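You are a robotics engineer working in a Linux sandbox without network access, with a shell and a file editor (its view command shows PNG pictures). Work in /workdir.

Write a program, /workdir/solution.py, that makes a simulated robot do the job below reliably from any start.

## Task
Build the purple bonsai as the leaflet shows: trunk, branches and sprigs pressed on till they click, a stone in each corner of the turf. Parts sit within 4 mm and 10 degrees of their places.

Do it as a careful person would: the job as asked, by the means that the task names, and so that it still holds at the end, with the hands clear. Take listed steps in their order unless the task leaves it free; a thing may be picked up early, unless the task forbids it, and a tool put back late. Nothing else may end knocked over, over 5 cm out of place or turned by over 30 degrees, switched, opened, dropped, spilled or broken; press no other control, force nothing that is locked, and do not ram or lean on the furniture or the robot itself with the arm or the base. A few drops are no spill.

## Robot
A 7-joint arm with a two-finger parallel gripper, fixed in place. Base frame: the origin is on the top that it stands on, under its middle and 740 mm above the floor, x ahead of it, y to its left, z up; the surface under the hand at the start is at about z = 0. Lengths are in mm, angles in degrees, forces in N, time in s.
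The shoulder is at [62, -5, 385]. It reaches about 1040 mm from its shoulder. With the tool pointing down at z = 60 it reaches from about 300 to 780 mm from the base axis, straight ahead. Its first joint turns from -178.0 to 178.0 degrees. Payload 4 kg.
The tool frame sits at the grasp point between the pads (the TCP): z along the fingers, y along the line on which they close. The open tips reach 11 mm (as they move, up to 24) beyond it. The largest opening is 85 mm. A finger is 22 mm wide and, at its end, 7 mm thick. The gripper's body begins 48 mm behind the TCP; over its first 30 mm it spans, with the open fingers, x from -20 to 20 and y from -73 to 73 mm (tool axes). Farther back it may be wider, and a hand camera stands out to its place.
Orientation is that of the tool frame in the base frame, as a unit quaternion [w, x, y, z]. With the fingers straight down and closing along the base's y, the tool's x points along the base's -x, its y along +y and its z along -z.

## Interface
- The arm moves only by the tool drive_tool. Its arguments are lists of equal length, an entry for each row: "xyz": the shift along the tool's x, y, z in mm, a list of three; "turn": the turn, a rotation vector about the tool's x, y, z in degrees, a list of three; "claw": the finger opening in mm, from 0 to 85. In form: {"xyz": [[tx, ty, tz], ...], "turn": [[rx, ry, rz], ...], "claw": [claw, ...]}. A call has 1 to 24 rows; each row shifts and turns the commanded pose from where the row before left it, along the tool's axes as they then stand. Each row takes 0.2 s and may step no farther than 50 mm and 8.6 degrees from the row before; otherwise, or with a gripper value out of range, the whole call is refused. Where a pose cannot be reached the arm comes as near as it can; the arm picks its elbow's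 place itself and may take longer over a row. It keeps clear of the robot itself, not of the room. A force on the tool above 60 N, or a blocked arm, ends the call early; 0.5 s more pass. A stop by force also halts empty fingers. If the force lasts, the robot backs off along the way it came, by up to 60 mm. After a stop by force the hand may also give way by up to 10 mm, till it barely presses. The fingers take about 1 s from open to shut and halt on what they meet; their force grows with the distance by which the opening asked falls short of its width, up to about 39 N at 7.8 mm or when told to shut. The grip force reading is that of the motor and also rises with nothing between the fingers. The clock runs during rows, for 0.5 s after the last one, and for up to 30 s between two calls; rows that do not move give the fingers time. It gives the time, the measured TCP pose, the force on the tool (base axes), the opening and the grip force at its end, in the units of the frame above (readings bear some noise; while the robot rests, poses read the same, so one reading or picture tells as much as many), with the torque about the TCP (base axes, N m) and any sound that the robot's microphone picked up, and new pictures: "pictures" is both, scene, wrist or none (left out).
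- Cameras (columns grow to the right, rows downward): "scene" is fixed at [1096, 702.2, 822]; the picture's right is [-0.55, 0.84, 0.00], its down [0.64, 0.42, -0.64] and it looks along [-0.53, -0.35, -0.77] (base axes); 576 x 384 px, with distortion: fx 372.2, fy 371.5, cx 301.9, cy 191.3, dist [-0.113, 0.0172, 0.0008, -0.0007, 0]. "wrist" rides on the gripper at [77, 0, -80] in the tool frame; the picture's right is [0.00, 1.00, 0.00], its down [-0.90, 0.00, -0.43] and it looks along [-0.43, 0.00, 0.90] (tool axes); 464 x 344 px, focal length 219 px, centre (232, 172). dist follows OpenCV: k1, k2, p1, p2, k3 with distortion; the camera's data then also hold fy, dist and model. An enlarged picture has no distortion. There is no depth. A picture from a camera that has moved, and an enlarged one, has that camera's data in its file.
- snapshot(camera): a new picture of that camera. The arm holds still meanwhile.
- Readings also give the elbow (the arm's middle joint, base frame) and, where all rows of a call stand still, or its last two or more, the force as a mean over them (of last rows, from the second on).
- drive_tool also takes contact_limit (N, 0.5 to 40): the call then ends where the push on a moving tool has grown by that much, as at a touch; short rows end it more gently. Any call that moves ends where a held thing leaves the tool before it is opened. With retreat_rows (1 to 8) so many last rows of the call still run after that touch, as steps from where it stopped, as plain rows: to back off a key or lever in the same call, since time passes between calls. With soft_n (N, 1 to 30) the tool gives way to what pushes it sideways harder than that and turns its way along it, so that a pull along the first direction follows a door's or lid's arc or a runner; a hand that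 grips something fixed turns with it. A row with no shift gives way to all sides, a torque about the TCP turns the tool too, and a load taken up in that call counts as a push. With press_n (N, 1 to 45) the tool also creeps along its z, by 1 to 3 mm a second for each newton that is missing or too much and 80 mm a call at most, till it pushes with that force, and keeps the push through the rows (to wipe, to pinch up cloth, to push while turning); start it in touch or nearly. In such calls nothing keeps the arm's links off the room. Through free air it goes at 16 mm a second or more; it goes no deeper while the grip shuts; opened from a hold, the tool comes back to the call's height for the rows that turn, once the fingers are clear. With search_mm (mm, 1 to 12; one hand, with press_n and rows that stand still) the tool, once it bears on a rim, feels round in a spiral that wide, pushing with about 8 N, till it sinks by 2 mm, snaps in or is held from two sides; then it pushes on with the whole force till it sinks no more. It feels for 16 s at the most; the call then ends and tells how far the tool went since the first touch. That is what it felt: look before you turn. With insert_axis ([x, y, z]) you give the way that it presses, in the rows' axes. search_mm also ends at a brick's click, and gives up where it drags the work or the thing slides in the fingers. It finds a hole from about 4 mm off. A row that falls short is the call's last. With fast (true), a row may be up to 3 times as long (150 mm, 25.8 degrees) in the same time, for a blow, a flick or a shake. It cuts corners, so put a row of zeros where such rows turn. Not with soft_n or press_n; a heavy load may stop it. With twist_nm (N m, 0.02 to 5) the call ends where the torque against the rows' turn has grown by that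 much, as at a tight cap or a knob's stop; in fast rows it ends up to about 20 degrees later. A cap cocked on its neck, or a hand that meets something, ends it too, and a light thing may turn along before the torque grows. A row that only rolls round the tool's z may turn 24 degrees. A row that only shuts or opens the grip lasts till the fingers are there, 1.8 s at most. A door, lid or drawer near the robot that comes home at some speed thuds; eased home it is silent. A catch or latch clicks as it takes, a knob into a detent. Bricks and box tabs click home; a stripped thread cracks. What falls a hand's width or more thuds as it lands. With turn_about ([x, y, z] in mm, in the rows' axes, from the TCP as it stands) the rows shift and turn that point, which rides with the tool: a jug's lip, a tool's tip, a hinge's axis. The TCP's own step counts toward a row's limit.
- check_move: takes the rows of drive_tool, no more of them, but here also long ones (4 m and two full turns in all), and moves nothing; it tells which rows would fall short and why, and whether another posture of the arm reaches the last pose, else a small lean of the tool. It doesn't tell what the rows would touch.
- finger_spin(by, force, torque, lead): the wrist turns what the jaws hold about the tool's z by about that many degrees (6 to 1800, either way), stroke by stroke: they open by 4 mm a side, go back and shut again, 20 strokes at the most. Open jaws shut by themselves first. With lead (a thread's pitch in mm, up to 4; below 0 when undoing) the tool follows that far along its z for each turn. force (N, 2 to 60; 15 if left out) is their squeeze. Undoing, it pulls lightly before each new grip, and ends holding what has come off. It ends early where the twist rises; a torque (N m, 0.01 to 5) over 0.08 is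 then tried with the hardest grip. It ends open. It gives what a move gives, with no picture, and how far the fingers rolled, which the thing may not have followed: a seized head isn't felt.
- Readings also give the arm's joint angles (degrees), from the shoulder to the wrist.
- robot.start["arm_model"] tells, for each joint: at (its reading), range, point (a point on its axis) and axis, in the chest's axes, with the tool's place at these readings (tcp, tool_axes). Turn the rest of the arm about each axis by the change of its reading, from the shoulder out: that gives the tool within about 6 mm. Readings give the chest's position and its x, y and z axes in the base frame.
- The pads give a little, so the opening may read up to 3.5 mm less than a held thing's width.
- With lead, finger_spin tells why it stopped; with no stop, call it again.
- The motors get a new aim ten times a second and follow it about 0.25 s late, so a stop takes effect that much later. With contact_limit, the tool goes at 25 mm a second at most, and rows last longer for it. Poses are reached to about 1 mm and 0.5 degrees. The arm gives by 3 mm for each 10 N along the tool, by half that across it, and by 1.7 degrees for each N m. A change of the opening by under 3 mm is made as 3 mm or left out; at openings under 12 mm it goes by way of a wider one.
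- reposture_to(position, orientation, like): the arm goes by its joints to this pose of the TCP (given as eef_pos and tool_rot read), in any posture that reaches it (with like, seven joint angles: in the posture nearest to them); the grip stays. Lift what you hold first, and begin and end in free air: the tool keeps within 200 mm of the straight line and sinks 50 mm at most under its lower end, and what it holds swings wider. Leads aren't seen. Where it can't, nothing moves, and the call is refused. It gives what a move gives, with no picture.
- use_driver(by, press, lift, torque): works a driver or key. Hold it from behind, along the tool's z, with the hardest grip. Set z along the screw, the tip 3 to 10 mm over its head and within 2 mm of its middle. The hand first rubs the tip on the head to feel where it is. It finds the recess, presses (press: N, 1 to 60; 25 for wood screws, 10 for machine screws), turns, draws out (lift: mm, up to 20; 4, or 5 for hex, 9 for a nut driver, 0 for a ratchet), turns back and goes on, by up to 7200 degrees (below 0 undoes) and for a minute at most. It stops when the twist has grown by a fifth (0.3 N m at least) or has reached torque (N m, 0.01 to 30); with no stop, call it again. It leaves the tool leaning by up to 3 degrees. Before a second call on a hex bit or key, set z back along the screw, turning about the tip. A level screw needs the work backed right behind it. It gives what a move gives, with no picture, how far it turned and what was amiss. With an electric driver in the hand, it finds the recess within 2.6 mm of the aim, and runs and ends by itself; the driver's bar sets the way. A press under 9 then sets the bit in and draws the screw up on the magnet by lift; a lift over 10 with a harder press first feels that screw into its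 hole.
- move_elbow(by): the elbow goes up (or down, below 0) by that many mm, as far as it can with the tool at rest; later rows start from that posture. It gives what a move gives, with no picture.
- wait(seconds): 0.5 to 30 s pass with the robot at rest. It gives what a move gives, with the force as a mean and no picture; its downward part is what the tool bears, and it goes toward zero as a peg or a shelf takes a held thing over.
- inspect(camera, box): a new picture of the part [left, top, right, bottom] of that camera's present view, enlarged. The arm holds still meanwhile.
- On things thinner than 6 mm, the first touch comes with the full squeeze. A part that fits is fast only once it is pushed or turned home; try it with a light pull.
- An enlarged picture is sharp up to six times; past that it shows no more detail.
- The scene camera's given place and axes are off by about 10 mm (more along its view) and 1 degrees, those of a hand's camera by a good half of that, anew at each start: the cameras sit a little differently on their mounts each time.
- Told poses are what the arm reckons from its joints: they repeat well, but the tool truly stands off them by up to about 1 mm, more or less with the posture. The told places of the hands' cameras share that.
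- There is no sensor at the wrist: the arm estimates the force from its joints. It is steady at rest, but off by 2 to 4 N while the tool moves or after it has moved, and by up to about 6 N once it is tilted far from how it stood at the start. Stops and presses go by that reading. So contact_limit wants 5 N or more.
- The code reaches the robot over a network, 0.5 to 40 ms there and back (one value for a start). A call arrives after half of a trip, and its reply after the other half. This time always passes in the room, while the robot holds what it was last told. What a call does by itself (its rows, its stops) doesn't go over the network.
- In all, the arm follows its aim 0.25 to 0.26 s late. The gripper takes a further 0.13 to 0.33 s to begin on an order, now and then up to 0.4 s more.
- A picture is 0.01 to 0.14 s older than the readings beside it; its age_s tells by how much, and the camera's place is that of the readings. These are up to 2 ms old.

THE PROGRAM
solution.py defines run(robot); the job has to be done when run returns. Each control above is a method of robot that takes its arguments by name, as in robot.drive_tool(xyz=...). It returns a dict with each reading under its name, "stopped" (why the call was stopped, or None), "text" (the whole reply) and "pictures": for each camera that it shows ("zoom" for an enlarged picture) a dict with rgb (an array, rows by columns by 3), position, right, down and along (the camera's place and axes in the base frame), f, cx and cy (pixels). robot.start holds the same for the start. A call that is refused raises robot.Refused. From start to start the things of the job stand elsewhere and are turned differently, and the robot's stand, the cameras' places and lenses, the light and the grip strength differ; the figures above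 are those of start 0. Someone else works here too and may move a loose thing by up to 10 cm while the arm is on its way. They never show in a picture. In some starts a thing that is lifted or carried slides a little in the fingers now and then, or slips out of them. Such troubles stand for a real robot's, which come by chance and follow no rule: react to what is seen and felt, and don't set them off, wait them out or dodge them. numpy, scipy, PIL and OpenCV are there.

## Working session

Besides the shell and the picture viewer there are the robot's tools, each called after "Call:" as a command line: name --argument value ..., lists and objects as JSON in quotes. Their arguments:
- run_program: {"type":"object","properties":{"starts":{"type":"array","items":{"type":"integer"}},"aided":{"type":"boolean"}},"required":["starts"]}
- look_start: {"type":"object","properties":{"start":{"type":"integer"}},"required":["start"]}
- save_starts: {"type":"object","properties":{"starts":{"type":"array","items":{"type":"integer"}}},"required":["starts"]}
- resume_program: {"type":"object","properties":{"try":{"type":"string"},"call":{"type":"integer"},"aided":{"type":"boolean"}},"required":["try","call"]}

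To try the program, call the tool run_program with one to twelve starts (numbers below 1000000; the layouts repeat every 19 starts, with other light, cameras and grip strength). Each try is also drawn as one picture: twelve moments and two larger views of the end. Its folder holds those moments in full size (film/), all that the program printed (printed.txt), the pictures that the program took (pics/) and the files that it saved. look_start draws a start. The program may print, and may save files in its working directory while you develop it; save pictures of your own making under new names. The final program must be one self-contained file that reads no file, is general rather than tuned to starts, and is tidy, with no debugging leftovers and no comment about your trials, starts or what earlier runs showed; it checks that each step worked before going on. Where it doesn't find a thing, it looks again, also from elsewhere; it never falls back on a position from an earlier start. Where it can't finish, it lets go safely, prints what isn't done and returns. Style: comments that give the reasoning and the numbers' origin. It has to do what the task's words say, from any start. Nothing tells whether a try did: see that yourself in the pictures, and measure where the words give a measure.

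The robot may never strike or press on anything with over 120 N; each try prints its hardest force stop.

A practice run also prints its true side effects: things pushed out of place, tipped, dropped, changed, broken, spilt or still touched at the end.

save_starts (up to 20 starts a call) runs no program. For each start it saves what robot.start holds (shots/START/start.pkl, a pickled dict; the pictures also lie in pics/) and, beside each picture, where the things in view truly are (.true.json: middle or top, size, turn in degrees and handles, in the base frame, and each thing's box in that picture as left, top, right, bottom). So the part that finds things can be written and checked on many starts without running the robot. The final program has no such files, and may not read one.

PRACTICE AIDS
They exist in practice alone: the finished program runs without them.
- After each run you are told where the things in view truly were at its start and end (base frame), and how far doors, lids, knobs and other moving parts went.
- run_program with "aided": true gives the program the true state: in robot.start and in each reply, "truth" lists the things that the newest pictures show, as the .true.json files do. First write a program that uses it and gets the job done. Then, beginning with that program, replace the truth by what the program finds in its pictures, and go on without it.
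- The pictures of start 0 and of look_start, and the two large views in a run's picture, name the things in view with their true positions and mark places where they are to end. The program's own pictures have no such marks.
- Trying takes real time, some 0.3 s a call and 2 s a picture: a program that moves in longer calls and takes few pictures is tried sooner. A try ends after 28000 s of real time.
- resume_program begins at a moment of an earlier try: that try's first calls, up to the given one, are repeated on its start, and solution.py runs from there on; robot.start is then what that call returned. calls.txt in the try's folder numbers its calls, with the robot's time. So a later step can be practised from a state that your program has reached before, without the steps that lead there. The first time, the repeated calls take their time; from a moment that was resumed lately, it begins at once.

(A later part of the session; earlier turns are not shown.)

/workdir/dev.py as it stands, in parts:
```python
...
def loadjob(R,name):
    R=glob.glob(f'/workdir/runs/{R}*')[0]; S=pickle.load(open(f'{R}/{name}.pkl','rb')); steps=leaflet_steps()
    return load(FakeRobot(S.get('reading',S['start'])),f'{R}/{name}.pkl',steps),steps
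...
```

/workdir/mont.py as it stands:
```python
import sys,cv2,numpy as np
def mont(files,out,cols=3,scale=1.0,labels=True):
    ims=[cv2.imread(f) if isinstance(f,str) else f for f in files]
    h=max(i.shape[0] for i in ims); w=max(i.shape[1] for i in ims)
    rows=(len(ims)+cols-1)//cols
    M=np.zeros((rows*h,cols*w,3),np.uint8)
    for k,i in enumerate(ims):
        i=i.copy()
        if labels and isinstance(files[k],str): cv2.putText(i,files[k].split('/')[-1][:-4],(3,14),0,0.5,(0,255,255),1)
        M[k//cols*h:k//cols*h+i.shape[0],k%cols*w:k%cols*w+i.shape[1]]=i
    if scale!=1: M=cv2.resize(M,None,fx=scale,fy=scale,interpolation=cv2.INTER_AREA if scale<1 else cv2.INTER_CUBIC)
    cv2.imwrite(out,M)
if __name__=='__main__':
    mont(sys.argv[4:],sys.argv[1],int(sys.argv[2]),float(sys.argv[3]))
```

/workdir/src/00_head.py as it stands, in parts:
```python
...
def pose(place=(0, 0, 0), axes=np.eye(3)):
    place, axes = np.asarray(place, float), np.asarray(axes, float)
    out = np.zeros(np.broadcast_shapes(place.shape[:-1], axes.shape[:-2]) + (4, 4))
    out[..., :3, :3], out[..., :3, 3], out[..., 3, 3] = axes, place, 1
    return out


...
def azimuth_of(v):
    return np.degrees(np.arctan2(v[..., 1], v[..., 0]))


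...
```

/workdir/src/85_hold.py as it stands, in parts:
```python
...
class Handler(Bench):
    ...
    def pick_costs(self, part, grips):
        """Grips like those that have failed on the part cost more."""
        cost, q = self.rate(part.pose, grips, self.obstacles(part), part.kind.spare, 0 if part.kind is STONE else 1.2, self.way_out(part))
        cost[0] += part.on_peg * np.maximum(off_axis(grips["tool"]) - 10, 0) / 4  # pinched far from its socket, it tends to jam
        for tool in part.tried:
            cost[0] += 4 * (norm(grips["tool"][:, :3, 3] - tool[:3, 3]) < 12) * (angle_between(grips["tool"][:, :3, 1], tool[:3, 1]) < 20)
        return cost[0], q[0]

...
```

View /workdir/tmp/a.png

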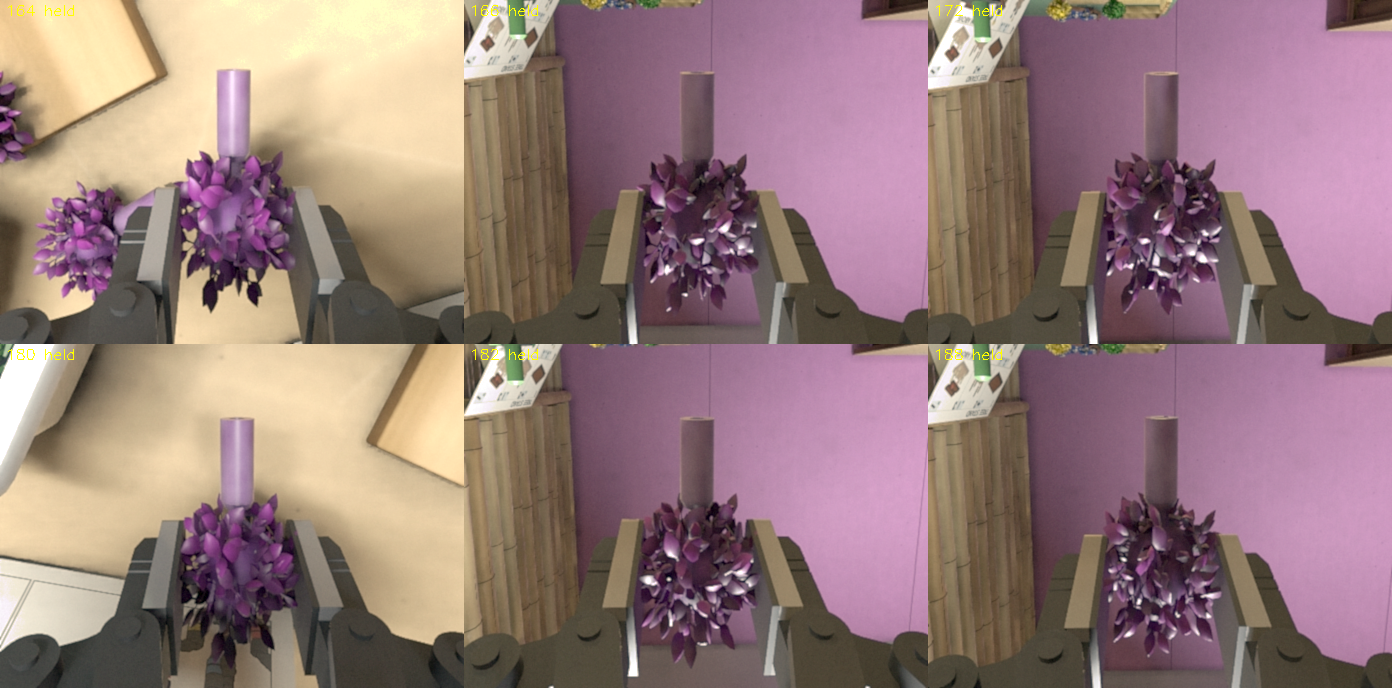

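```bash
cd /workdir; sed -n 1,18p src/20_vision.py; sed -n 38,383p src/20_vision.py
```

```text
# ---------------------------------------------------------------- pictures and model fitting

# The hand camera's nominal place and axes (right, down, along) in the tool frame, from the robot's description.
NOMINAL_MOUNT = pose([77, 0, -80], frame_zy([-0.4305, 0, 0.9026], [-0.9026, 0, -0.4305]))
MOUNT_PLAY = np.array([6, 6, 12, 0.7, 0.7, 0.7])  # its mounting error, from the same source
ARM_PLAY = np.array([0.3, 0.3, 0.3, 0.05, 0.05, 0.05])  # how far a told tool pose is off, from posture to posture
SCENE_DOUBT = np.array([15, 15, 15, 1, 1, 1])  # the scene camera's mounting error
SCENE_PLAY = np.array([1, 1, 1, 0.1, 0.1, 0.1])  # what is left of it after calibrating

# For each colour, the mix of red, green and blue that drops across its outline against wood, turf or black.
COLOUR_MIX = {
    "black": (-0.7, -0.3, 0), "white": (0, 0.2, 0.8), "grey": (0.5, 0, 0.5), "green": (-1.0, 1.3, -0.3),
    "red": (0.8, -1.0, 0.2), "yellow": (0.4, 0.6, -1.2), "blue": (-0.7, 0, 0.7),
    "stone": (0, 0, 0), "lilac": (0, 0, 0),  # told by their hue instead, as their shaded sides are darker than the table
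    "hidden": (0, 0, 0),  # hides what is behind it, but its own outline is not trusted
    "leaves": (0, 0, 0),  # the same, but a stem in front of them is still made out
}
COLOURS = list(COLOUR_MIX)
def colour_masks(rgb):
    """How far each pixel is inside each colour class. Ratios of channels stand changes of light: the wood's
    shadows are browner than the wood, and white has about 1 : 0.97 : 0.9."""
    r, g, b = cv2.split(cv2.GaussianBlur(rgb, (0, 0), 0.6) + 5)
    bright = max(np.percentile(r[::4, ::4], 85), 150)
    warm = (b / r)[::4, ::4][(r > 0.6 * bright)[::4, ::4]]
    warm = warm[(warm > 0.45) & (warm < 0.76)]
    pale = 1.25 * np.clip(np.median(warm) if warm.size > 300 else 0.62, 0.57, 0.68)  # between wood and white, in this light
    # A stem has 1.45 : 1 : 1.3 in the light, but 1.35 to 1.8 : 1 : 0.97 in its crown's shade; leaves are deeper purple.
    lilac = np.maximum((np.minimum(r, b) / g - 1.1) / 0.07, np.minimum.reduce([(b / g - 0.86) / 0.06, (r / g - 1.24) / 0.06, (2.1 - r / b) / 0.2]))
    return dict(
        white=np.minimum.reduce([(b / r - pale) / 0.04, (r / g - 0.87) / 0.04, (g / bright - 0.55) / 0.08]),
        black=np.minimum((0.55 - r / bright) / 0.08, (0.3 * r + 4 - np.abs(r - b)) / 5),
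        wood=np.minimum.reduce([(pale - b / r) / 0.04, (1 - g / r) / 0.03, (g / r - 0.6) / 0.05, (r / bright - 0.4) / 0.08]),
        lilac=lilac,
        purple=(np.minimum(r, b) / g - 1.55) / 0.15,
        stem=np.minimum(lilac, (1.6 - (r + b) / 2 / g) / 0.07),
        pallor=b / r * np.clip(r / bright / 0.6, 0, 1),  # not a class: stones are paler than the table, boards less pale
        green=(g / np.maximum(r, b) - 1.07) / 0.07,
        red=np.minimum((r / np.maximum(g, b) - 1.85) / 0.2, (r - 60) / 15),
        yellow=np.minimum.reduce([(g / b - 2.1) / 0.25, (g / r - 0.68) / 0.04, (r - 70) / 15]),
        blue=np.minimum((b / r - 1.5) / 0.2, (g / r - 1.1) / 0.1))


class View:
    """A picture with its camera, the tool's pose at the time, and the body of the robot, which hides things in it.
    The scene camera has no mount on the hand."""

    def __init__(self, picture, screen, tool, mount=None):
        self.raw, self.rgb = picture["rgb"], balanced(picture["rgb"], picture.get("gains", 1))
        self.size = np.array(self.rgb.shape[1::-1])
        self.focal = np.array([picture["f"], picture.get("fy", picture["f"])])
        self.centre = np.array([picture["cx"], picture["cy"]]) - 0.5  # told from the corner of the first pixel
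        self.dist = np.array(picture.get("dist", [0] * 5), float)
        self.tool, self.screens, self.fixed = tool, [screen], mount is None
        self.pose = told_camera(picture) if self.fixed else tool @ mount
        self.play = SCENE_PLAY if self.fixed else ARM_PLAY
        self.masks = {}

    def behind(self, screens):
        """The same view with more things in it that only hide others."""
        view = copy(self)
        view.screens, view.masks = self.screens + screens, {}
        return view

    def mask(self, colour):
        """A picture that is 1 where the colour is, -1 where it is not, and 0 where the view is hidden."""
        if not self.masks:
            free = (paint(self, [])[0] < 0).astype(np.float32)
            self.masks = {name: np.clip(value, -1, 1) * free for name, value in colour_masks(self.rgb).items()}
            self.masks["open"] = free
        return self.masks[colour]

    def probe(self, colour, points, leeway=0):
        """The colour's mask at these points; 0 outside the picture. With leeway, it falls off over so many mm."""
        pixels, depth = self.project(points)
        if not leeway:
            return sample(self.mask(colour), pixels, 0) * (depth > 5)
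        if (colour, "distance") not in self.masks:
            self.masks[colour, "distance"] = cv2.distanceTransform((self.mask(colour) <= 0).astype(np.uint8), cv2.DIST_L2, 3)
        miss = sample(self.masks[colour, "distance"], pixels) * depth / self.focal[0]
        return np.maximum(1 - 2 * miss / leeway, -1) * self.probe("open", points)

    def blobs(self, colour, least=3):
        """Middles and areas of the patches of a colour, the largest first."""
        _, _, stats, middles = cv2.connectedComponentsWithStats((self.mask(colour) > 0).astype(np.uint8))
        order = 1 + np.argsort(-stats[1:, cv2.CC_STAT_AREA])
        order = order[stats[order, cv2.CC_STAT_AREA] >= least]
        return middles[order], stats[order, cv2.CC_STAT_AREA]

    def project(self, points):
        """Pixels and depths of points."""
        local = (points - self.pose[:3, 3]) @ self.pose[:3, :3]
        depth = local[..., 2]
        flat = local[..., :2] / np.maximum(depth, 1.0)[..., None]
        if self.dist.any():
            r2 = np.minimum(np.sum(flat ** 2, -1, keepdims=True), 2.0)
            flat = flat * (1 + self.dist[0] * r2 + self.dist[1] * r2 ** 2)
        return flat * self.focal + self.centre, depth

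    def rays(self, pixels):
        bent = (np.asarray(pixels, float) - self.centre) / self.focal
        flat = bent
        for _ in range(8 if self.dist.any() else 0):
            r2 = np.sum(flat ** 2, -1, keepdims=True)
            flat = bent / (1 + self.dist[0] * r2 + self.dist[1] * r2 ** 2)
        return unit(np.concatenate([flat, np.ones_like(flat[..., :1])], -1) @ self.pose[:3, :3].T)

    def on_level(self, pixels, z):
        """Where the rays of these pixels meet the level z."""
        rays = self.rays(pixels)
        return self.pose[:3, 3] + rays * ((z - self.pose[2, 3]) / np.minimum(rays[..., 2], -0.02))[..., None]

    def shows(self, points, border=2):
        pixels, depth = self.project(points)
        return (depth > 5) & np.all((pixels >= border) & (pixels <= self.size - 1 - border), -1)


def told_camera(picture):
    axes = np.stack([picture["right"], picture["down"], picture["along"]], 1)
    return pose(picture["position"], Rotation.from_matrix(axes).as_matrix())


def sample(image, pixels, outside=None):
    """The image's values at pixel positions of any shape, interpolated."""
    flat = np.ascontiguousarray(np.clip(pixels, -1e4, 1e4), np.float32).reshape(-1, 2)
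    width = 1024  # remap wants a two-dimensional map of moderate size
    grid = np.zeros((len(flat) // width + 1, width, 2), np.float32)
    grid.reshape(-1, 2)[:len(flat)] = flat
    mode = dict(borderMode=cv2.BORDER_REPLICATE) if outside is None else dict(borderValue=(outside,) * 4)
    values = cv2.remap(image, grid, None, cv2.INTER_LINEAR, **mode)
    return values.reshape((-1,) + image.shape[2:])[:len(flat)].reshape(pixels.shape[:-1] + image.shape[2:])


def ring(centre, radius, count=32):
    return np.asarray(centre, float) + radius * heading(np.arange(count) * 360.0 / count)


def drum(x, y, low, high, radius, top_radius=None, count=32):
    """The corners of an upright cylinder or cone."""
    return np.vstack([ring([x, y, low], radius, count), ring([x, y, high], top_radius or radius, count)])


def block(xs, ys, zs):
    return np.array([[x, y, z] for x in xs for y in ys for z in zs], float)


class Shape:
    """What a thing looks like: convex solids (colour, corners) and black limbs, chains of balls (x, y, z, radius)."""

    def __init__(self, solids, limbs=()):
        self.solids = [(COLOURS.index(colour), np.asarray(corners, float)) for colour, corners in solids]
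        self.limbs = [np.asarray(limb, float) for limb in limbs]

    def pieces(self, eye):
        """Convex pieces (colour, corners) that have the thing's outline as seen from this point of its frame."""
        out = list(self.solids)
        circle = ring([0, 0, 0], 1.0, 16)
        for limb in self.limbs:
            facing = frame_zy(limb[:, :3] - eye, unit([0.31, 0.83, 0.47]))
            discs = limb[:, None, :3] + limb[:, 3, None, None] * (circle @ np.swapaxes(facing, 1, 2))
            out += [(COLOURS.index("black"), discs[k:k + 2].reshape(-1, 3)) for k in range(len(limb) - 1)]
        return out


class Body:
    """A shape at a pose: in the base frame or, if held, in the tool frame. A fit may move it by about `play`
    (three shifts, three turns, one standard deviation, along its frame's parent axes); None keeps it still."""

    def __init__(self, shape, at, play=None, held=False, pivot=(0, 0, 0)):
        self.shape, self.pose, self.held, self.pivot = shape, at, held, np.array(pivot, float)
        self.play = None if play is None else np.array(play, float)
        self.focus = np.inf  # only the outline within this distance of the pivot counts
        self.match, self.seen, self.seen_in = 0.0, 0, []

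    def placed(self, view):
        return view.tool @ self.pose if self.held else self.pose


def screen_of(solids, at=np.eye(4), held=False):
    return Body(Shape([("hidden", corners) for corners in solids]), at, held=held)


def paint(view, bodies):
    """Paints the pieces of the bodies and the view's screens from far to near. Returns the picture of piece numbers (-1: none) and the pieces
    as (body number, piece number, colour, corners, pixels, outline's corner numbers)."""
    pieces = []
    for number, body in enumerate(bodies + view.screens):
        T = body.placed(view)
        for index, (colour, corners) in enumerate(body.shape.pieces(apply(inv(T), view.pose[:3, 3]))):
            colour = colour if number < len(bodies) else COLOURS.index("hidden")
            corners = apply(T, corners)
            pixels, depth = view.project(corners)
            if depth.min() > 5 and (pixels.max(0) > 0).all() and (pixels.min(0) < view.size).all():
                hull = cv2.convexHull(pixels.astype(np.float32), returnPoints=False)[:, 0]
                pieces.append((norm(corners - view.pose[:3, 3]).max(), (number, index, colour, corners, pixels, hull)))
    pieces = [piece for _, piece in sorted(pieces, key=lambda p: -p[0])]
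    label = np.full(view.size[::-1], -1, np.int32)
    for k, (_, _, _, _, pixels, hull) in enumerate(pieces):
        cv2.fillConvexPoly(label, np.round(np.clip(pixels[hull], -3e4, 3e4) * 16).astype(np.int32), k, shift=4)
    return label, pieces


def outline(view, bodies, spacing=4.0):
    """Points along the visible outlines, a few pixels apart, as a dict of arrays; None if there are none."""
    label, pieces = paint(view, bodies)
    rows = []
    for k, (number, index, colour, corners, pixels, hull) in enumerate(pieces):
        if COLOURS[colour] in ("hidden", "leaves") or len(hull) < 3:
            continue
        after = np.roll(hull, -1)
        side = pixels[after] - pixels[hull]
        length = norm(side)
        ends = np.cumsum(length)
        along = np.arange((k * 0.618 % 1) * spacing, ends[-1], spacing)
        edge = np.searchsorted(ends, along)
        share = 1 - (ends[edge] - along) / np.maximum(length[edge], 1e-9)
        rows.append(np.column_stack([
            corners[hull[edge]] + share[:, None] * (corners[after[edge]] - corners[hull[edge]]),
            unit(side[edge, ::-1] * [1, -1]), np.tile([number, index, colour], (len(edge), 1)),
            hull[edge], after[edge], share]))
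    if not rows:
        return None
    rows = np.vstack(rows)
    rows = rows[view.shows(rows[:, :3], 5)]
    pixels, normal, colour = view.project(rows[:, :3])[0], rows[:, 3:5], rows[:, 7]
    colour_of = np.array([p[2] for p in pieces] + [-1])

    def colour_at(offset):
        u, v = np.round(pixels + offset * normal).astype(int).T
        return colour_of[label[v, u]]

    # Only edges count that have the piece's colour on their inside and another one outside.
    outside, hidden = colour_at(1.6), COLOURS.index("hidden")
    keep = (colour_at(-1.2) == colour) & (outside != hidden) & (outside != colour) & (colour_at(3.5) != colour)
    keep &= (outside != COLOURS.index("leaves")) | (colour == COLOURS.index("lilac"))
    if not keep.any():
        return None
    rows, mixes = rows[keep], np.array(list(COLOUR_MIX.values()))
    return dict(point=rows[:, :3], normal=rows[:, 3:5], body=rows[:, 5].astype(int), piece=rows[:, 6].astype(int),
                stone=rows[:, 7] == COLOURS.index("stone"), lilac=rows[:, 7] == COLOURS.index("lilac"),
                mix=mixes[rows[:, 7].astype(int)] - mixes[outside[keep]], corners=rows[:, 8:10].astype(int), share=rows[:, 10])


def stem_step(view, pixels, outward):
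    """From -2 to 2, how well these pixels part stem colour from the rest; outward is 1 mm across the edge."""
    return np.mean([sample(view.mask("stem"), pixels - d * outward, 0) - sample(view.mask("stem"), pixels + d * outward, 0)
                    for d in (0.5, 1.2, 2.5)], 0)


def measure_outline(view, bodies, reach):
    """The outline's points, each with how far outside it (pixels, within reach mm) the picture has its edge,
    how clear that edge is (0 to 1) and how that distance changes as the point moves (pixels per mm)."""
    o = outline(view, bodies)
    if o is None:
        return None
    pixels, depth = view.project(o["point"])
    o["scale"] = view.focal[0] / depth
    step = np.maximum(reach * o["scale"] / 10, 0.4)
    ticks = np.arange(-12, 13)
    spots = pixels[:, None] + (step[:, None] * ticks)[..., None] * o["normal"][:, None]
    line = sample(view.rgb, spots)

    def fall(profile):
        return np.pad(profile[:, :-4] + profile[:, 1:-3] - profile[:, 3:-1] - profile[:, 4:], ((0, 0), (2, 2)), "edge") / 2

    drop = fall(np.einsum("nkc,nc->nk", line, o["mix"]))
    r, g, b = (line[o["stone"]] + 5).transpose(2, 0, 1)
    drop[o["stone"]] = 250 * fall(b / np.maximum(r, g)) + 0.3 * np.abs(fall(g))
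    r, g, b = (line[o["lilac"]] + 8).transpose(2, 0, 1)
    hue = 200 * np.abs(fall((r + b) / 2 / g))
    drop[o["lilac"]] = hue + np.minimum(0.4 * np.abs(fall(g)), 3 * hue)
    if o["lilac"].any():  # leaves have edges of hue all over, but only a stem has its own colour on the inside
        drop[o["lilac"]] *= np.clip(stem_step(view, spots[o["lilac"]], (o["scale"][:, None] * o["normal"])[o["lilac"], None]), 0, 1)
    best = np.clip(np.argmax(drop * np.exp(-0.5 * (ticks / 9) ** 2), 1), 3, 21)
    left, middle, right = (drop[np.arange(len(best)), best + k] for k in (-1, 0, 1))
    fine = np.clip(0.5 * (right - left) / np.maximum(2 * middle - left - right, 1e-3), -1, 1)
    o["offset"] = (ticks[best] + fine) * step
    o["clear"] = np.clip((middle / np.minimum(step / 0.7, 1) - 8) / 30, 0, 1)  # grain makes drops of up to 8 levels
    slope = np.sum(o["normal"] * (pixels - view.centre) / view.focal, 1)
    o["pull"] = o["scale"][:, None] * (np.column_stack([o["normal"], -slope]) @ view.pose[:3, :3].T)
    return o


def twist_rows(o, rows, about, axes=np.eye(3)):
    """How the offsets of these rows change with a shift (mm) and a turn (degrees) about a point, along given axes."""
    pull = o["pull"][rows]
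    return np.hstack([pull @ axes, np.radians(np.cross(o["point"][rows] - about, pull)) @ axes])


def fit(bodies, views, reaches=(3, 2, 1.2, 0.8, 0.6), mount=None):
    """Moves the bodies till their outlines lie on the pictures' edges, searching less far in each round.
    Each view's camera may give a little. With a mount, that is fitted too and returned."""
    count = len(bodies)
    first_view = 6 * count + 6
    # Blur fattens a view's outlines by some 0.4 pixels, and a grip makes a sprig's stem look up to 0.6 mm leaner.
    play = np.concatenate([np.full(6, 1e-4) if b.play is None else b.play for b in bodies]
                          + [MOUNT_PLAY if mount is not None else np.full(6, 1e-4)]
                          + [np.r_[view.play, 0.4, 0.6] for view in views])
    state = np.zeros(len(play))
    starts, tools = [b.pose for b in bodies], [v.tool for v in views]
    cameras = [v.pose for v in views]
    first_mount = mount
    for reach in list(reaches) + [None]:
        H, g = np.diag(play ** -2.0), -state / play ** 2
        good, seen = np.zeros((2, len(views), count))
        for k, view in enumerate(views):
            o = measure_outline(view, bodies, reach or reaches[-1])
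            if o is None:
                continue
            J = np.zeros((len(o["offset"]), len(play)))
            column, counts = first_view + 8 * k, np.ones(len(J), bool)
            for number, body in enumerate(bodies):
                rows, pivot = o["body"] == number, apply(body.placed(view), body.pivot)
                counts[rows] = norm(o["point"][rows] - pivot) < body.focus
                J[rows, 6 * number:6 * number + 6] = twist_rows(o, rows, pivot, view.tool[:3, :3] if body.held else np.eye(3))
                if view.fixed or not body.held:
                    J[rows, column:column + 6] = -twist_rows(o, rows, (cameras[k] if view.fixed else tools[k])[:3, 3])
                J[rows, column + 7] = body.held * o["lilac"][rows] * o["scale"][rows]
            if not view.fixed:
                J[:, 6 * count:first_view] = -twist_rows(o, slice(None), view.pose[:3, 3], view.tool[:3, :3])
            J[:, column + 6] = np.hypot(1, 0.6 * o["scale"])  # the models too are fat or lean, by some 0.2 mm
            error = o["offset"] - J[:, column + 6:column + 8] @ state[column + 6:column + 8]
            width = np.maximum(0.3 * (reach or reaches[-1]) * o["scale"], 0.5)
            weight = counts * o["clear"] / (1 + (error / width) ** 2) ** 2 / np.maximum(width, 1.0) ** 2
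            H += J.T @ (J * weight[:, None])
            g += J.T @ (weight * error)
            np.add.at(good[k], o["body"], counts & (o["clear"] > 0.2) & (np.abs(error) < np.maximum(0.55 * o["scale"], 0.9)))
            np.add.at(seen[k], o["body"], counts)
        if reach is None:
            break
        state += np.linalg.solve(H, g)
        for number, body in enumerate(bodies):
            body.pose = nudged(starts[number], state[6 * number:6 * number + 6], apply(starts[number], body.pivot))
        if mount is not None:
            mount = nudged(first_mount, state[6 * count:first_view])
        for k, view in enumerate(views):
            give = state[first_view + 8 * k:]
            if view.fixed:
                view.pose = nudged(cameras[k], give)
            else:
                view.tool = nudged(tools[k], give)
                view.pose = view.tool @ (inv(tools[k]) @ cameras[k] if mount is None else mount)
    for number, body in enumerate(bodies):
        body.seen, body.seen_in = int(seen[:, number].sum()), good[:, number].astype(int)
        body.match = good[:, number].sum() / max(body.seen, 1)
    DEV["H"] = H  # DEV
    for view, tool, camera in zip(views, tools, cameras):
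        view.fitted = view.pose
        view.tool, view.pose = tool, camera if mount is None or view.fixed else tool @ mount
    return mount



def fit_across(bodies, view, reaches):
    """One view tells little about how far away things are, so they keep their distance from its camera."""

    def sights():
        return [apply(body.placed(view), body.pivot * (not body.held)) - view.pose[:3, 3] for body in bodies]

    before = sights()
    fit(bodies, [view], reaches)
    for body, old, new in zip(bodies, before, sights()):
        back = (norm(old) - norm(new)) * unit(new)
        body.pose = shifted(body.pose, back @ view.tool[:3, :3] if body.held else back)
```

```bash
cd /workdir; cat src/10_kin.py; cat > tmp/t22.py <<'EOF'
from dev import *
job,steps=loadjob('034_start37','trouble5')
print(job.arm.joints)
for p in job.loose:
    c,q=job.pick_costs(p,p.kind.grips); f=np.isfinite(c)
    print(p.kind.name,p.middle,p.pose[:3,2],f.sum()); 
    for k in np.argsort(c)[:f.sum()][:25]: print('   %.1f'%c[k],q[k].round())
print([(b.kind.name,b.pose[:3,3],azimuth_of(b.pose[:3,0])) for b in job.boards], job.table[:3,3], azimuth_of(job.table[:3,0]))
EOF
python tmp/t22.py
```

```text
# ---------------------------------------------------------------- kinematics

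def axis_turns(axis, angles):
    """Rotation matrices about one axis for an array of angles."""
    cross = np.cross(np.eye(3), axis)
    a = np.radians(angles)[..., None, None]
    return np.eye(3) + np.sin(a) * cross + (1 - np.cos(a)) * (cross @ cross)


class Kinematics:
    """The arm of robot.start["arm_model"], brought back to its zero posture (straight up)."""

    def __init__(self, start):
        model = start["arm_model"]
        chest = pose(start["chest position"], np.array(start["chest axes"]).T)
        points = apply(chest, model["point"])
        axes = unit(np.array(model["axis"]) @ chest[:3, :3].T)
        tool = chest @ pose(model["tcp"], Rotation.from_matrix(np.array(model["tool_axes"]).T).as_matrix())
        for j, angle in enumerate(model["at"]):
            turn = rot(-angle * axes[j])
            undo = pose(points[j] - turn @ points[j], turn)
            points[j + 1:], axes[j + 1:] = apply(undo, points[j + 1:]), axes[j + 1:] @ turn.T
            tool = undo @ tool
        self.points, self.axes, self.tool = points, axes, tool
        self.low, self.high = np.array(model["range"], float).T
        self.shoulder = np.array([points[0, 0], points[0, 1], points[1, 2]])
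        self.upper, self.fore = points[3, 2] - points[1, 2], points[5, 2] - points[3, 2]
        self.hand = tool[2, 3] - points[5, 2]

    def chain(self, q):
        """Tool poses, joint points and joint axes for postures q (... x 7)."""
        q = np.asarray(q, float)
        R, p = np.eye(3), np.zeros(3)
        points, axes = [], []
        for j in range(7):
            points.append(np.broadcast_to(R @ self.points[j] + p, q.shape[:-1] + (3,)))
            axes.append(np.broadcast_to(R @ self.axes[j], q.shape[:-1] + (3,)))
            R = R @ axis_turns(self.axes[j], q[..., j])
            p = points[-1] - R @ self.points[j]
        return pose(p, R) @ self.tool, np.stack(points, -2), np.stack(axes, -2)

    def forward(self, q):
        return self.chain(q)[0]

    def refine(self, T, q, rounds=6):
        """The postures nearest to q that reach T (damped Newton), and by how many mm they miss."""
        q = np.array(q, float)
        for step in range(rounds + 1):
            now, points, axes = self.chain(q)
            turn = 0.5 * np.cross(now[..., :3, :3], T[..., :3, :3], axis=-2).sum(-1)
            error = np.concatenate([T[..., :3, 3] - now[..., :3, 3], 300 * turn], -1)  # 300 mm weigh as 1 rad
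            if step == rounds:
                return q, norm(error)
            J = np.concatenate([np.cross(axes, now[..., None, :3, 3] - points), 300 * axes], -1)
            Jt = np.swapaxes(J, -1, -2)
            move = (J @ np.linalg.solve(Jt @ J + 100 * np.eye(6), error[..., None]))[..., 0]
            q = np.clip(q + np.clip(np.degrees(move), -15, 15), self.low, self.high)

    def postures(self, T, swivels=(0, -25, 25, -50, 50)):
        """Closed-form postures (poses x swivels*2 x 7) of the arm without its 12 mm link offsets,
        for elbows swung so far from straight up and both wrist flips; NaN where out of reach."""
        reach = T[:, :3, 3] - self.hand * T[:, :3, 2] - self.shoulder
        d = norm(reach)
        bend = (d ** 2 - self.upper ** 2 - self.fore ** 2) / (2 * self.upper * self.fore)
        q4 = np.arccos(np.where(np.abs(bend) < 1, bend, np.nan))[:, None]
        lift = np.arctan2(self.fore * np.sin(q4), self.upper + self.fore * np.cos(q4))[..., None]
        line = unit(reach)[:, None]
        side = unit(np.cross(UP, line))
        s = np.radians(swivels)[None, :, None]
        hinge = np.cos(s) * side - np.sin(s) * np.cross(line, side)
        upper = np.cos(lift) * line + np.sin(lift) * np.cross(line, hinge)
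        elbow = np.stack([np.cross(hinge, upper), hinge, upper], -1)
        # Of the shoulder's two solutions, the one whose first joint faces the wrist.
        sign = np.where(np.sum(upper[..., :2] * line[..., :2], -1) < 0, -1.0, 1.0)
        q1, q2, q3 = self.euler(elbow, sign)
        wrist = np.swapaxes(elbow @ axis_turns(EY, np.degrees(q4)), -1, -2) @ (T[:, None, :3, :3] @ self.tool[:3, :3].T)
        out = []
        for flip in (1.0, -1.0):
            q5, q6, q7 = self.euler(wrist, flip)
            out.append(np.stack([q1, q2, -q3, np.broadcast_to(q4, q1.shape), -q5, q6, -q7], -1))
        return np.degrees(np.concatenate(out, 1))

    @staticmethod
    def euler(R, sign):
        """Angles of R = Rz Ry Rz, the middle one with the given sign."""
        return (np.arctan2(sign * R[..., 1, 2], sign * R[..., 0, 2]), sign * np.arccos(np.clip(R[..., 2, 2], -1, 1)),
                np.arctan2(sign * R[..., 2, 1], -sign * R[..., 2, 0]))

    def slack(self, q):
        """Degrees left to the nearest joint limit; NaN postures get a large negative value."""
        return np.nan_to_num(np.minimum(q - self.low, self.high - q).min(-1), nan=-999)


[ 89.9  64.2 -63.5 100.   44.9  74.5  67.2]
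stone [489.1  465.09  10.  ] [-0.  0.  1.] 0
sprig [ 34.5  326.06  45.97] [-0.6  -0.56 -0.57] 0
sprig [ 12.08 309.48  36.48] [ 0.94  0.35 -0.01] 0
sprig [-116.36  212.09   21.55] [-0.99 -0.15 -0.  ] 21
   1.7 [160.  65.  -0. 103.  29.  56.   1.]
   2.2 [ 162.   76.   -0.   88. -153.  -74.    2.]
   2.2 [160.  57.  30. 119. -38.  32.  89.]
   2.2 [166.  62.  28. 108. -16.  44.  61.]
   2.2 [ 160.   65.   -0.  103. -151.  -56.    1.]
   2.3 [155.  57.  -0. 117.  35.  35.  -2.]
   2.4 [ 166.   62.   28.  108.  -16.   44. -119.]
   2.6 [170.  70.  26.  96.  -5.  59.  46.]
   2.7 [ 170.   70.   26.   96.   -5.   59. -134.]
   2.9 [ 157.   77.   -0.   84.   22.   78. -160.]
   3.0 [165.  59.  -0. 123.  56.  35. -38.]
   3.1 [ 85.  74. -57. 114.  56.  56.  13.]
   3.5 [167.  66.  -0. 107.  37.  54. -22.]
   3.5 [167.  66.  -0. 107.  37.  54. 158.]
   3.5 [  85.   74.  -57.  114. -123.  -56.   13.]
   3.7 [ 161.   76.   -0.   89. -153.  -73.    2.]
   4.2 [159.  66.  -0. 104.  30.  54.   0.]
   4.7 [ 159.   66.   -0.  104. -150.  -54.    0.]
   4.8 [155.  58.  -0. 117.  37.  34.  -4.]
   4.8 [166.  76.  56. 106. -56.  70. 112.]
   4.9 [166.  76.  56. 106. -56.  70. -68.]
[('sprig board', array([ -5.3, 317.5,   0. ]), np.float64(-134.72756428066896)), ('branch board', array([449.06, 737.33,   0.  ]), np.float64(-146.33821197846706))] [ 44.4  673.51   0.  ] -134.87590289046227
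```

View /workdir/runs/034_start37/film.png

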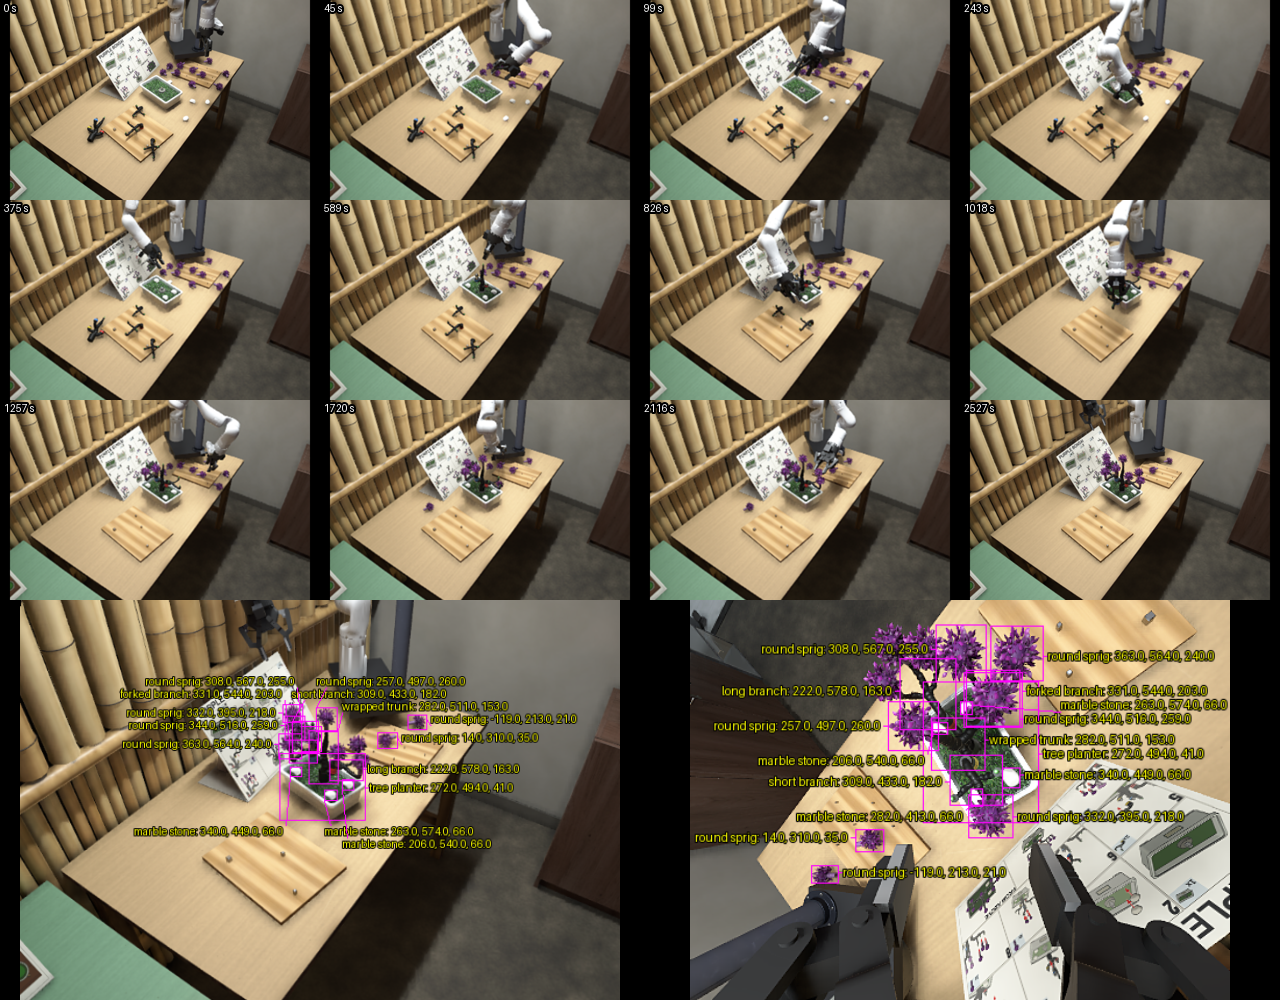

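```bash
cd /workdir; sed -n 1,95p src/72_find_parts.py
```

```text
def pallor_step(view, inner, outer, full):
    """How much paler the outer points look than the inner ones, from -1 to 1."""
    seen = (view.probe("open", inner) > 0.99) & (view.probe("open", outer) > 0.99)
    return np.clip((view.probe("pallor", outer) - view.probe("pallor", inner)) / full, -1, 1) * seen


def find_board(kind, views, places):
    """A board is told from the table by its slightly warmer colour. Its stripes mimic edges, so the steel pegs decide."""
    a, b = kind.core[-1, :2]
    ticks = np.linspace(-0.9, 0.9, 10)
    edge = np.vstack([block((-a, a), b * ticks, [BOARD_TOP]), block(a * ticks, (-b, b), [BOARD_TOP])])
    outward = np.where(np.abs(edge) >= [a, b, 99], np.sign(edge), 0)
    pegs = np.array(kind.pins)

    def steps(T, inner, outer, full):
        inner, outer = apply(T, inner), apply(T, outer)
        return np.array([pallor_step(view, inner, outer, full) * (np.abs(view.probe("pallor", outer) - 0.62) < 0.3)
                         * (view.probe("pallor", inner) > 0.3) * (view.probe("lilac", inner) < 0) for view in views])

    def rate(T, widths, peg_weight):
        score = np.mean([steps(T, edge - w * outward, edge + w * outward, 0.06).mean((0, 2)) for w in widths], 0)
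        if peg_weight:
            spots = np.minimum(*(np.abs(steps(T, pegs, pegs + side * EY, 0.12)) for side in (-14, 14)))
            score += peg_weight * spots.mean((0, 2))
        return score

    poses = level_poses(places, 10)
    poses = climb(poses[poses[:, 1, 0] >= 0], lambda T: rate(T, (8, 18, 35), 0), np.array([10, 10, 0, 0, 0, 4]), seeds=40, rounds=4, tries=30)[0]
    turns = axis_turns(UP, np.add.outer((0, 180), np.arange(-6, 7, 2)).ravel())
    near = pose(block(np.arange(-40, 41, 4), np.arange(-8, 9, 4), [0])[:, None], turns).reshape(-1, 4, 4)
    poses = np.vstack([T @ near for T in distinct(poses, 3, 25, 7)])
    poses, scores = climb(poses, lambda T: rate(T, (3, 8), 1), np.array([3, 3, 0, 0, 0, 1]), seeds=20, rounds=5, tries=30)
    log(kind.name, poses[0, :2, 3], "score %.2f" % scores[0])  # DEV
    return Part(kind, poses[0]) if scores[0] > 0.2 else None


def pick_peaks(points, votes, views, radius, need):
    """The points that most views vote for (views x points). Each one that is taken explains the votes along its rays."""
    peaks = []
    while True:
        total = np.where((votes > 0.4).sum(0) >= need, votes.sum(0), -np.inf)
        if not len(total) or total.max() < 0.6 * need:
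            return peaks
        peak = points[total.argmax()]
        peaks.append(peak)
        for row, view in zip(votes, views):
            behind = norm(np.cross(points - peak, unit(peak - view.pose[:3, 3]))) < radius
            row[behind] = np.minimum(row[behind], 0)
        votes[:, norm(points - peak) < 1.2 * radius] = -1


def facing(view, points, radius, count):
    """Round each point, a ring that faces the camera."""
    axes = frame_zy(points - view.pose[:3, 3], view.pose[:3, 1])
    return points[:, None] + ring([0, 0, 0], radius, count) @ np.swapaxes(axes, 1, 2)


def open_mean(view, values, points):
    """The mean over those points that are not hidden; it fades if most of them are."""
    return values.sum(-1) / np.maximum(view.probe("open", points).sum(-1), 0.55 * points.shape[-2])


def crown_votes(view, points):
    inner, outer = np.concatenate([facing(view, points, 8, 4), facing(view, points, 18, 12)], 1), facing(view, points, 29, 12)
    return open_mean(view, view.probe("lilac", inner), inner) - 0.5 * np.maximum(view.probe("purple", outer), 0).mean(-1)


STEM_PROBES = np.vstack([ring([0, 0, z], 3, 4) for z in (3, 8, 13)])


def find_sprigs(views, places):
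    """Crowns first (lying, propped up or standing), then the way each stem points."""
    points = (places[:, None] + np.outer((21, 32, 43), UP)).reshape(-1, 3)
    points = points[sum(view.probe("lilac", points) > 0 for view in views) >= min(2, len(views))]
    votes = np.array([crown_votes(view, points) for view in views]).reshape(len(views), -1)
    return [pose_sprig(views, crown, np.unique(places[norm((places - crown)[:, :2]) < 25, 2]))
            for crown in pick_peaks(points, votes, views, 27, min(2, len(views)))]


def pose_sprig(views, crown, levels):
    """Its crown is a drum, so it nearly always lies flat on one of these levels, or stands on either end."""

    def rate(T):
        stem = apply(T, STEM_PROBES)
        score = -0.3 * np.maximum(2 + levels[0] - stem[..., 2].min(-1), 0) - 0.3 * np.maximum(16 + levels[0] - apply(T, CROWN)[:, 2], 0)
        for view in views:
            beyond = view.probe("stem", apply(T, ring([0, 0, -7], 3, 4))).mean(-1)
            in_sight = norm(np.cross(T[:, :3, 2], unit(crown - view.pose[:3, 3]))) > 0.7
            in_sight |= T[:, :3, 2] @ (crown - view.pose[:3, 3]) > 0
            shown = (view.probe("lilac", stem) + view.probe("stem", stem)).mean(-1) - 0.3 * beyond
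            score += 2 * crown_votes(view, apply(T, CROWN)) + np.where(in_sight, shown, np.minimum(shown + 1, 1))
        return score / len(views)

    def best(stems, heights, play, handicap=0.0):
        """The probes only come near: a clear outline of the stem counts as well."""
```

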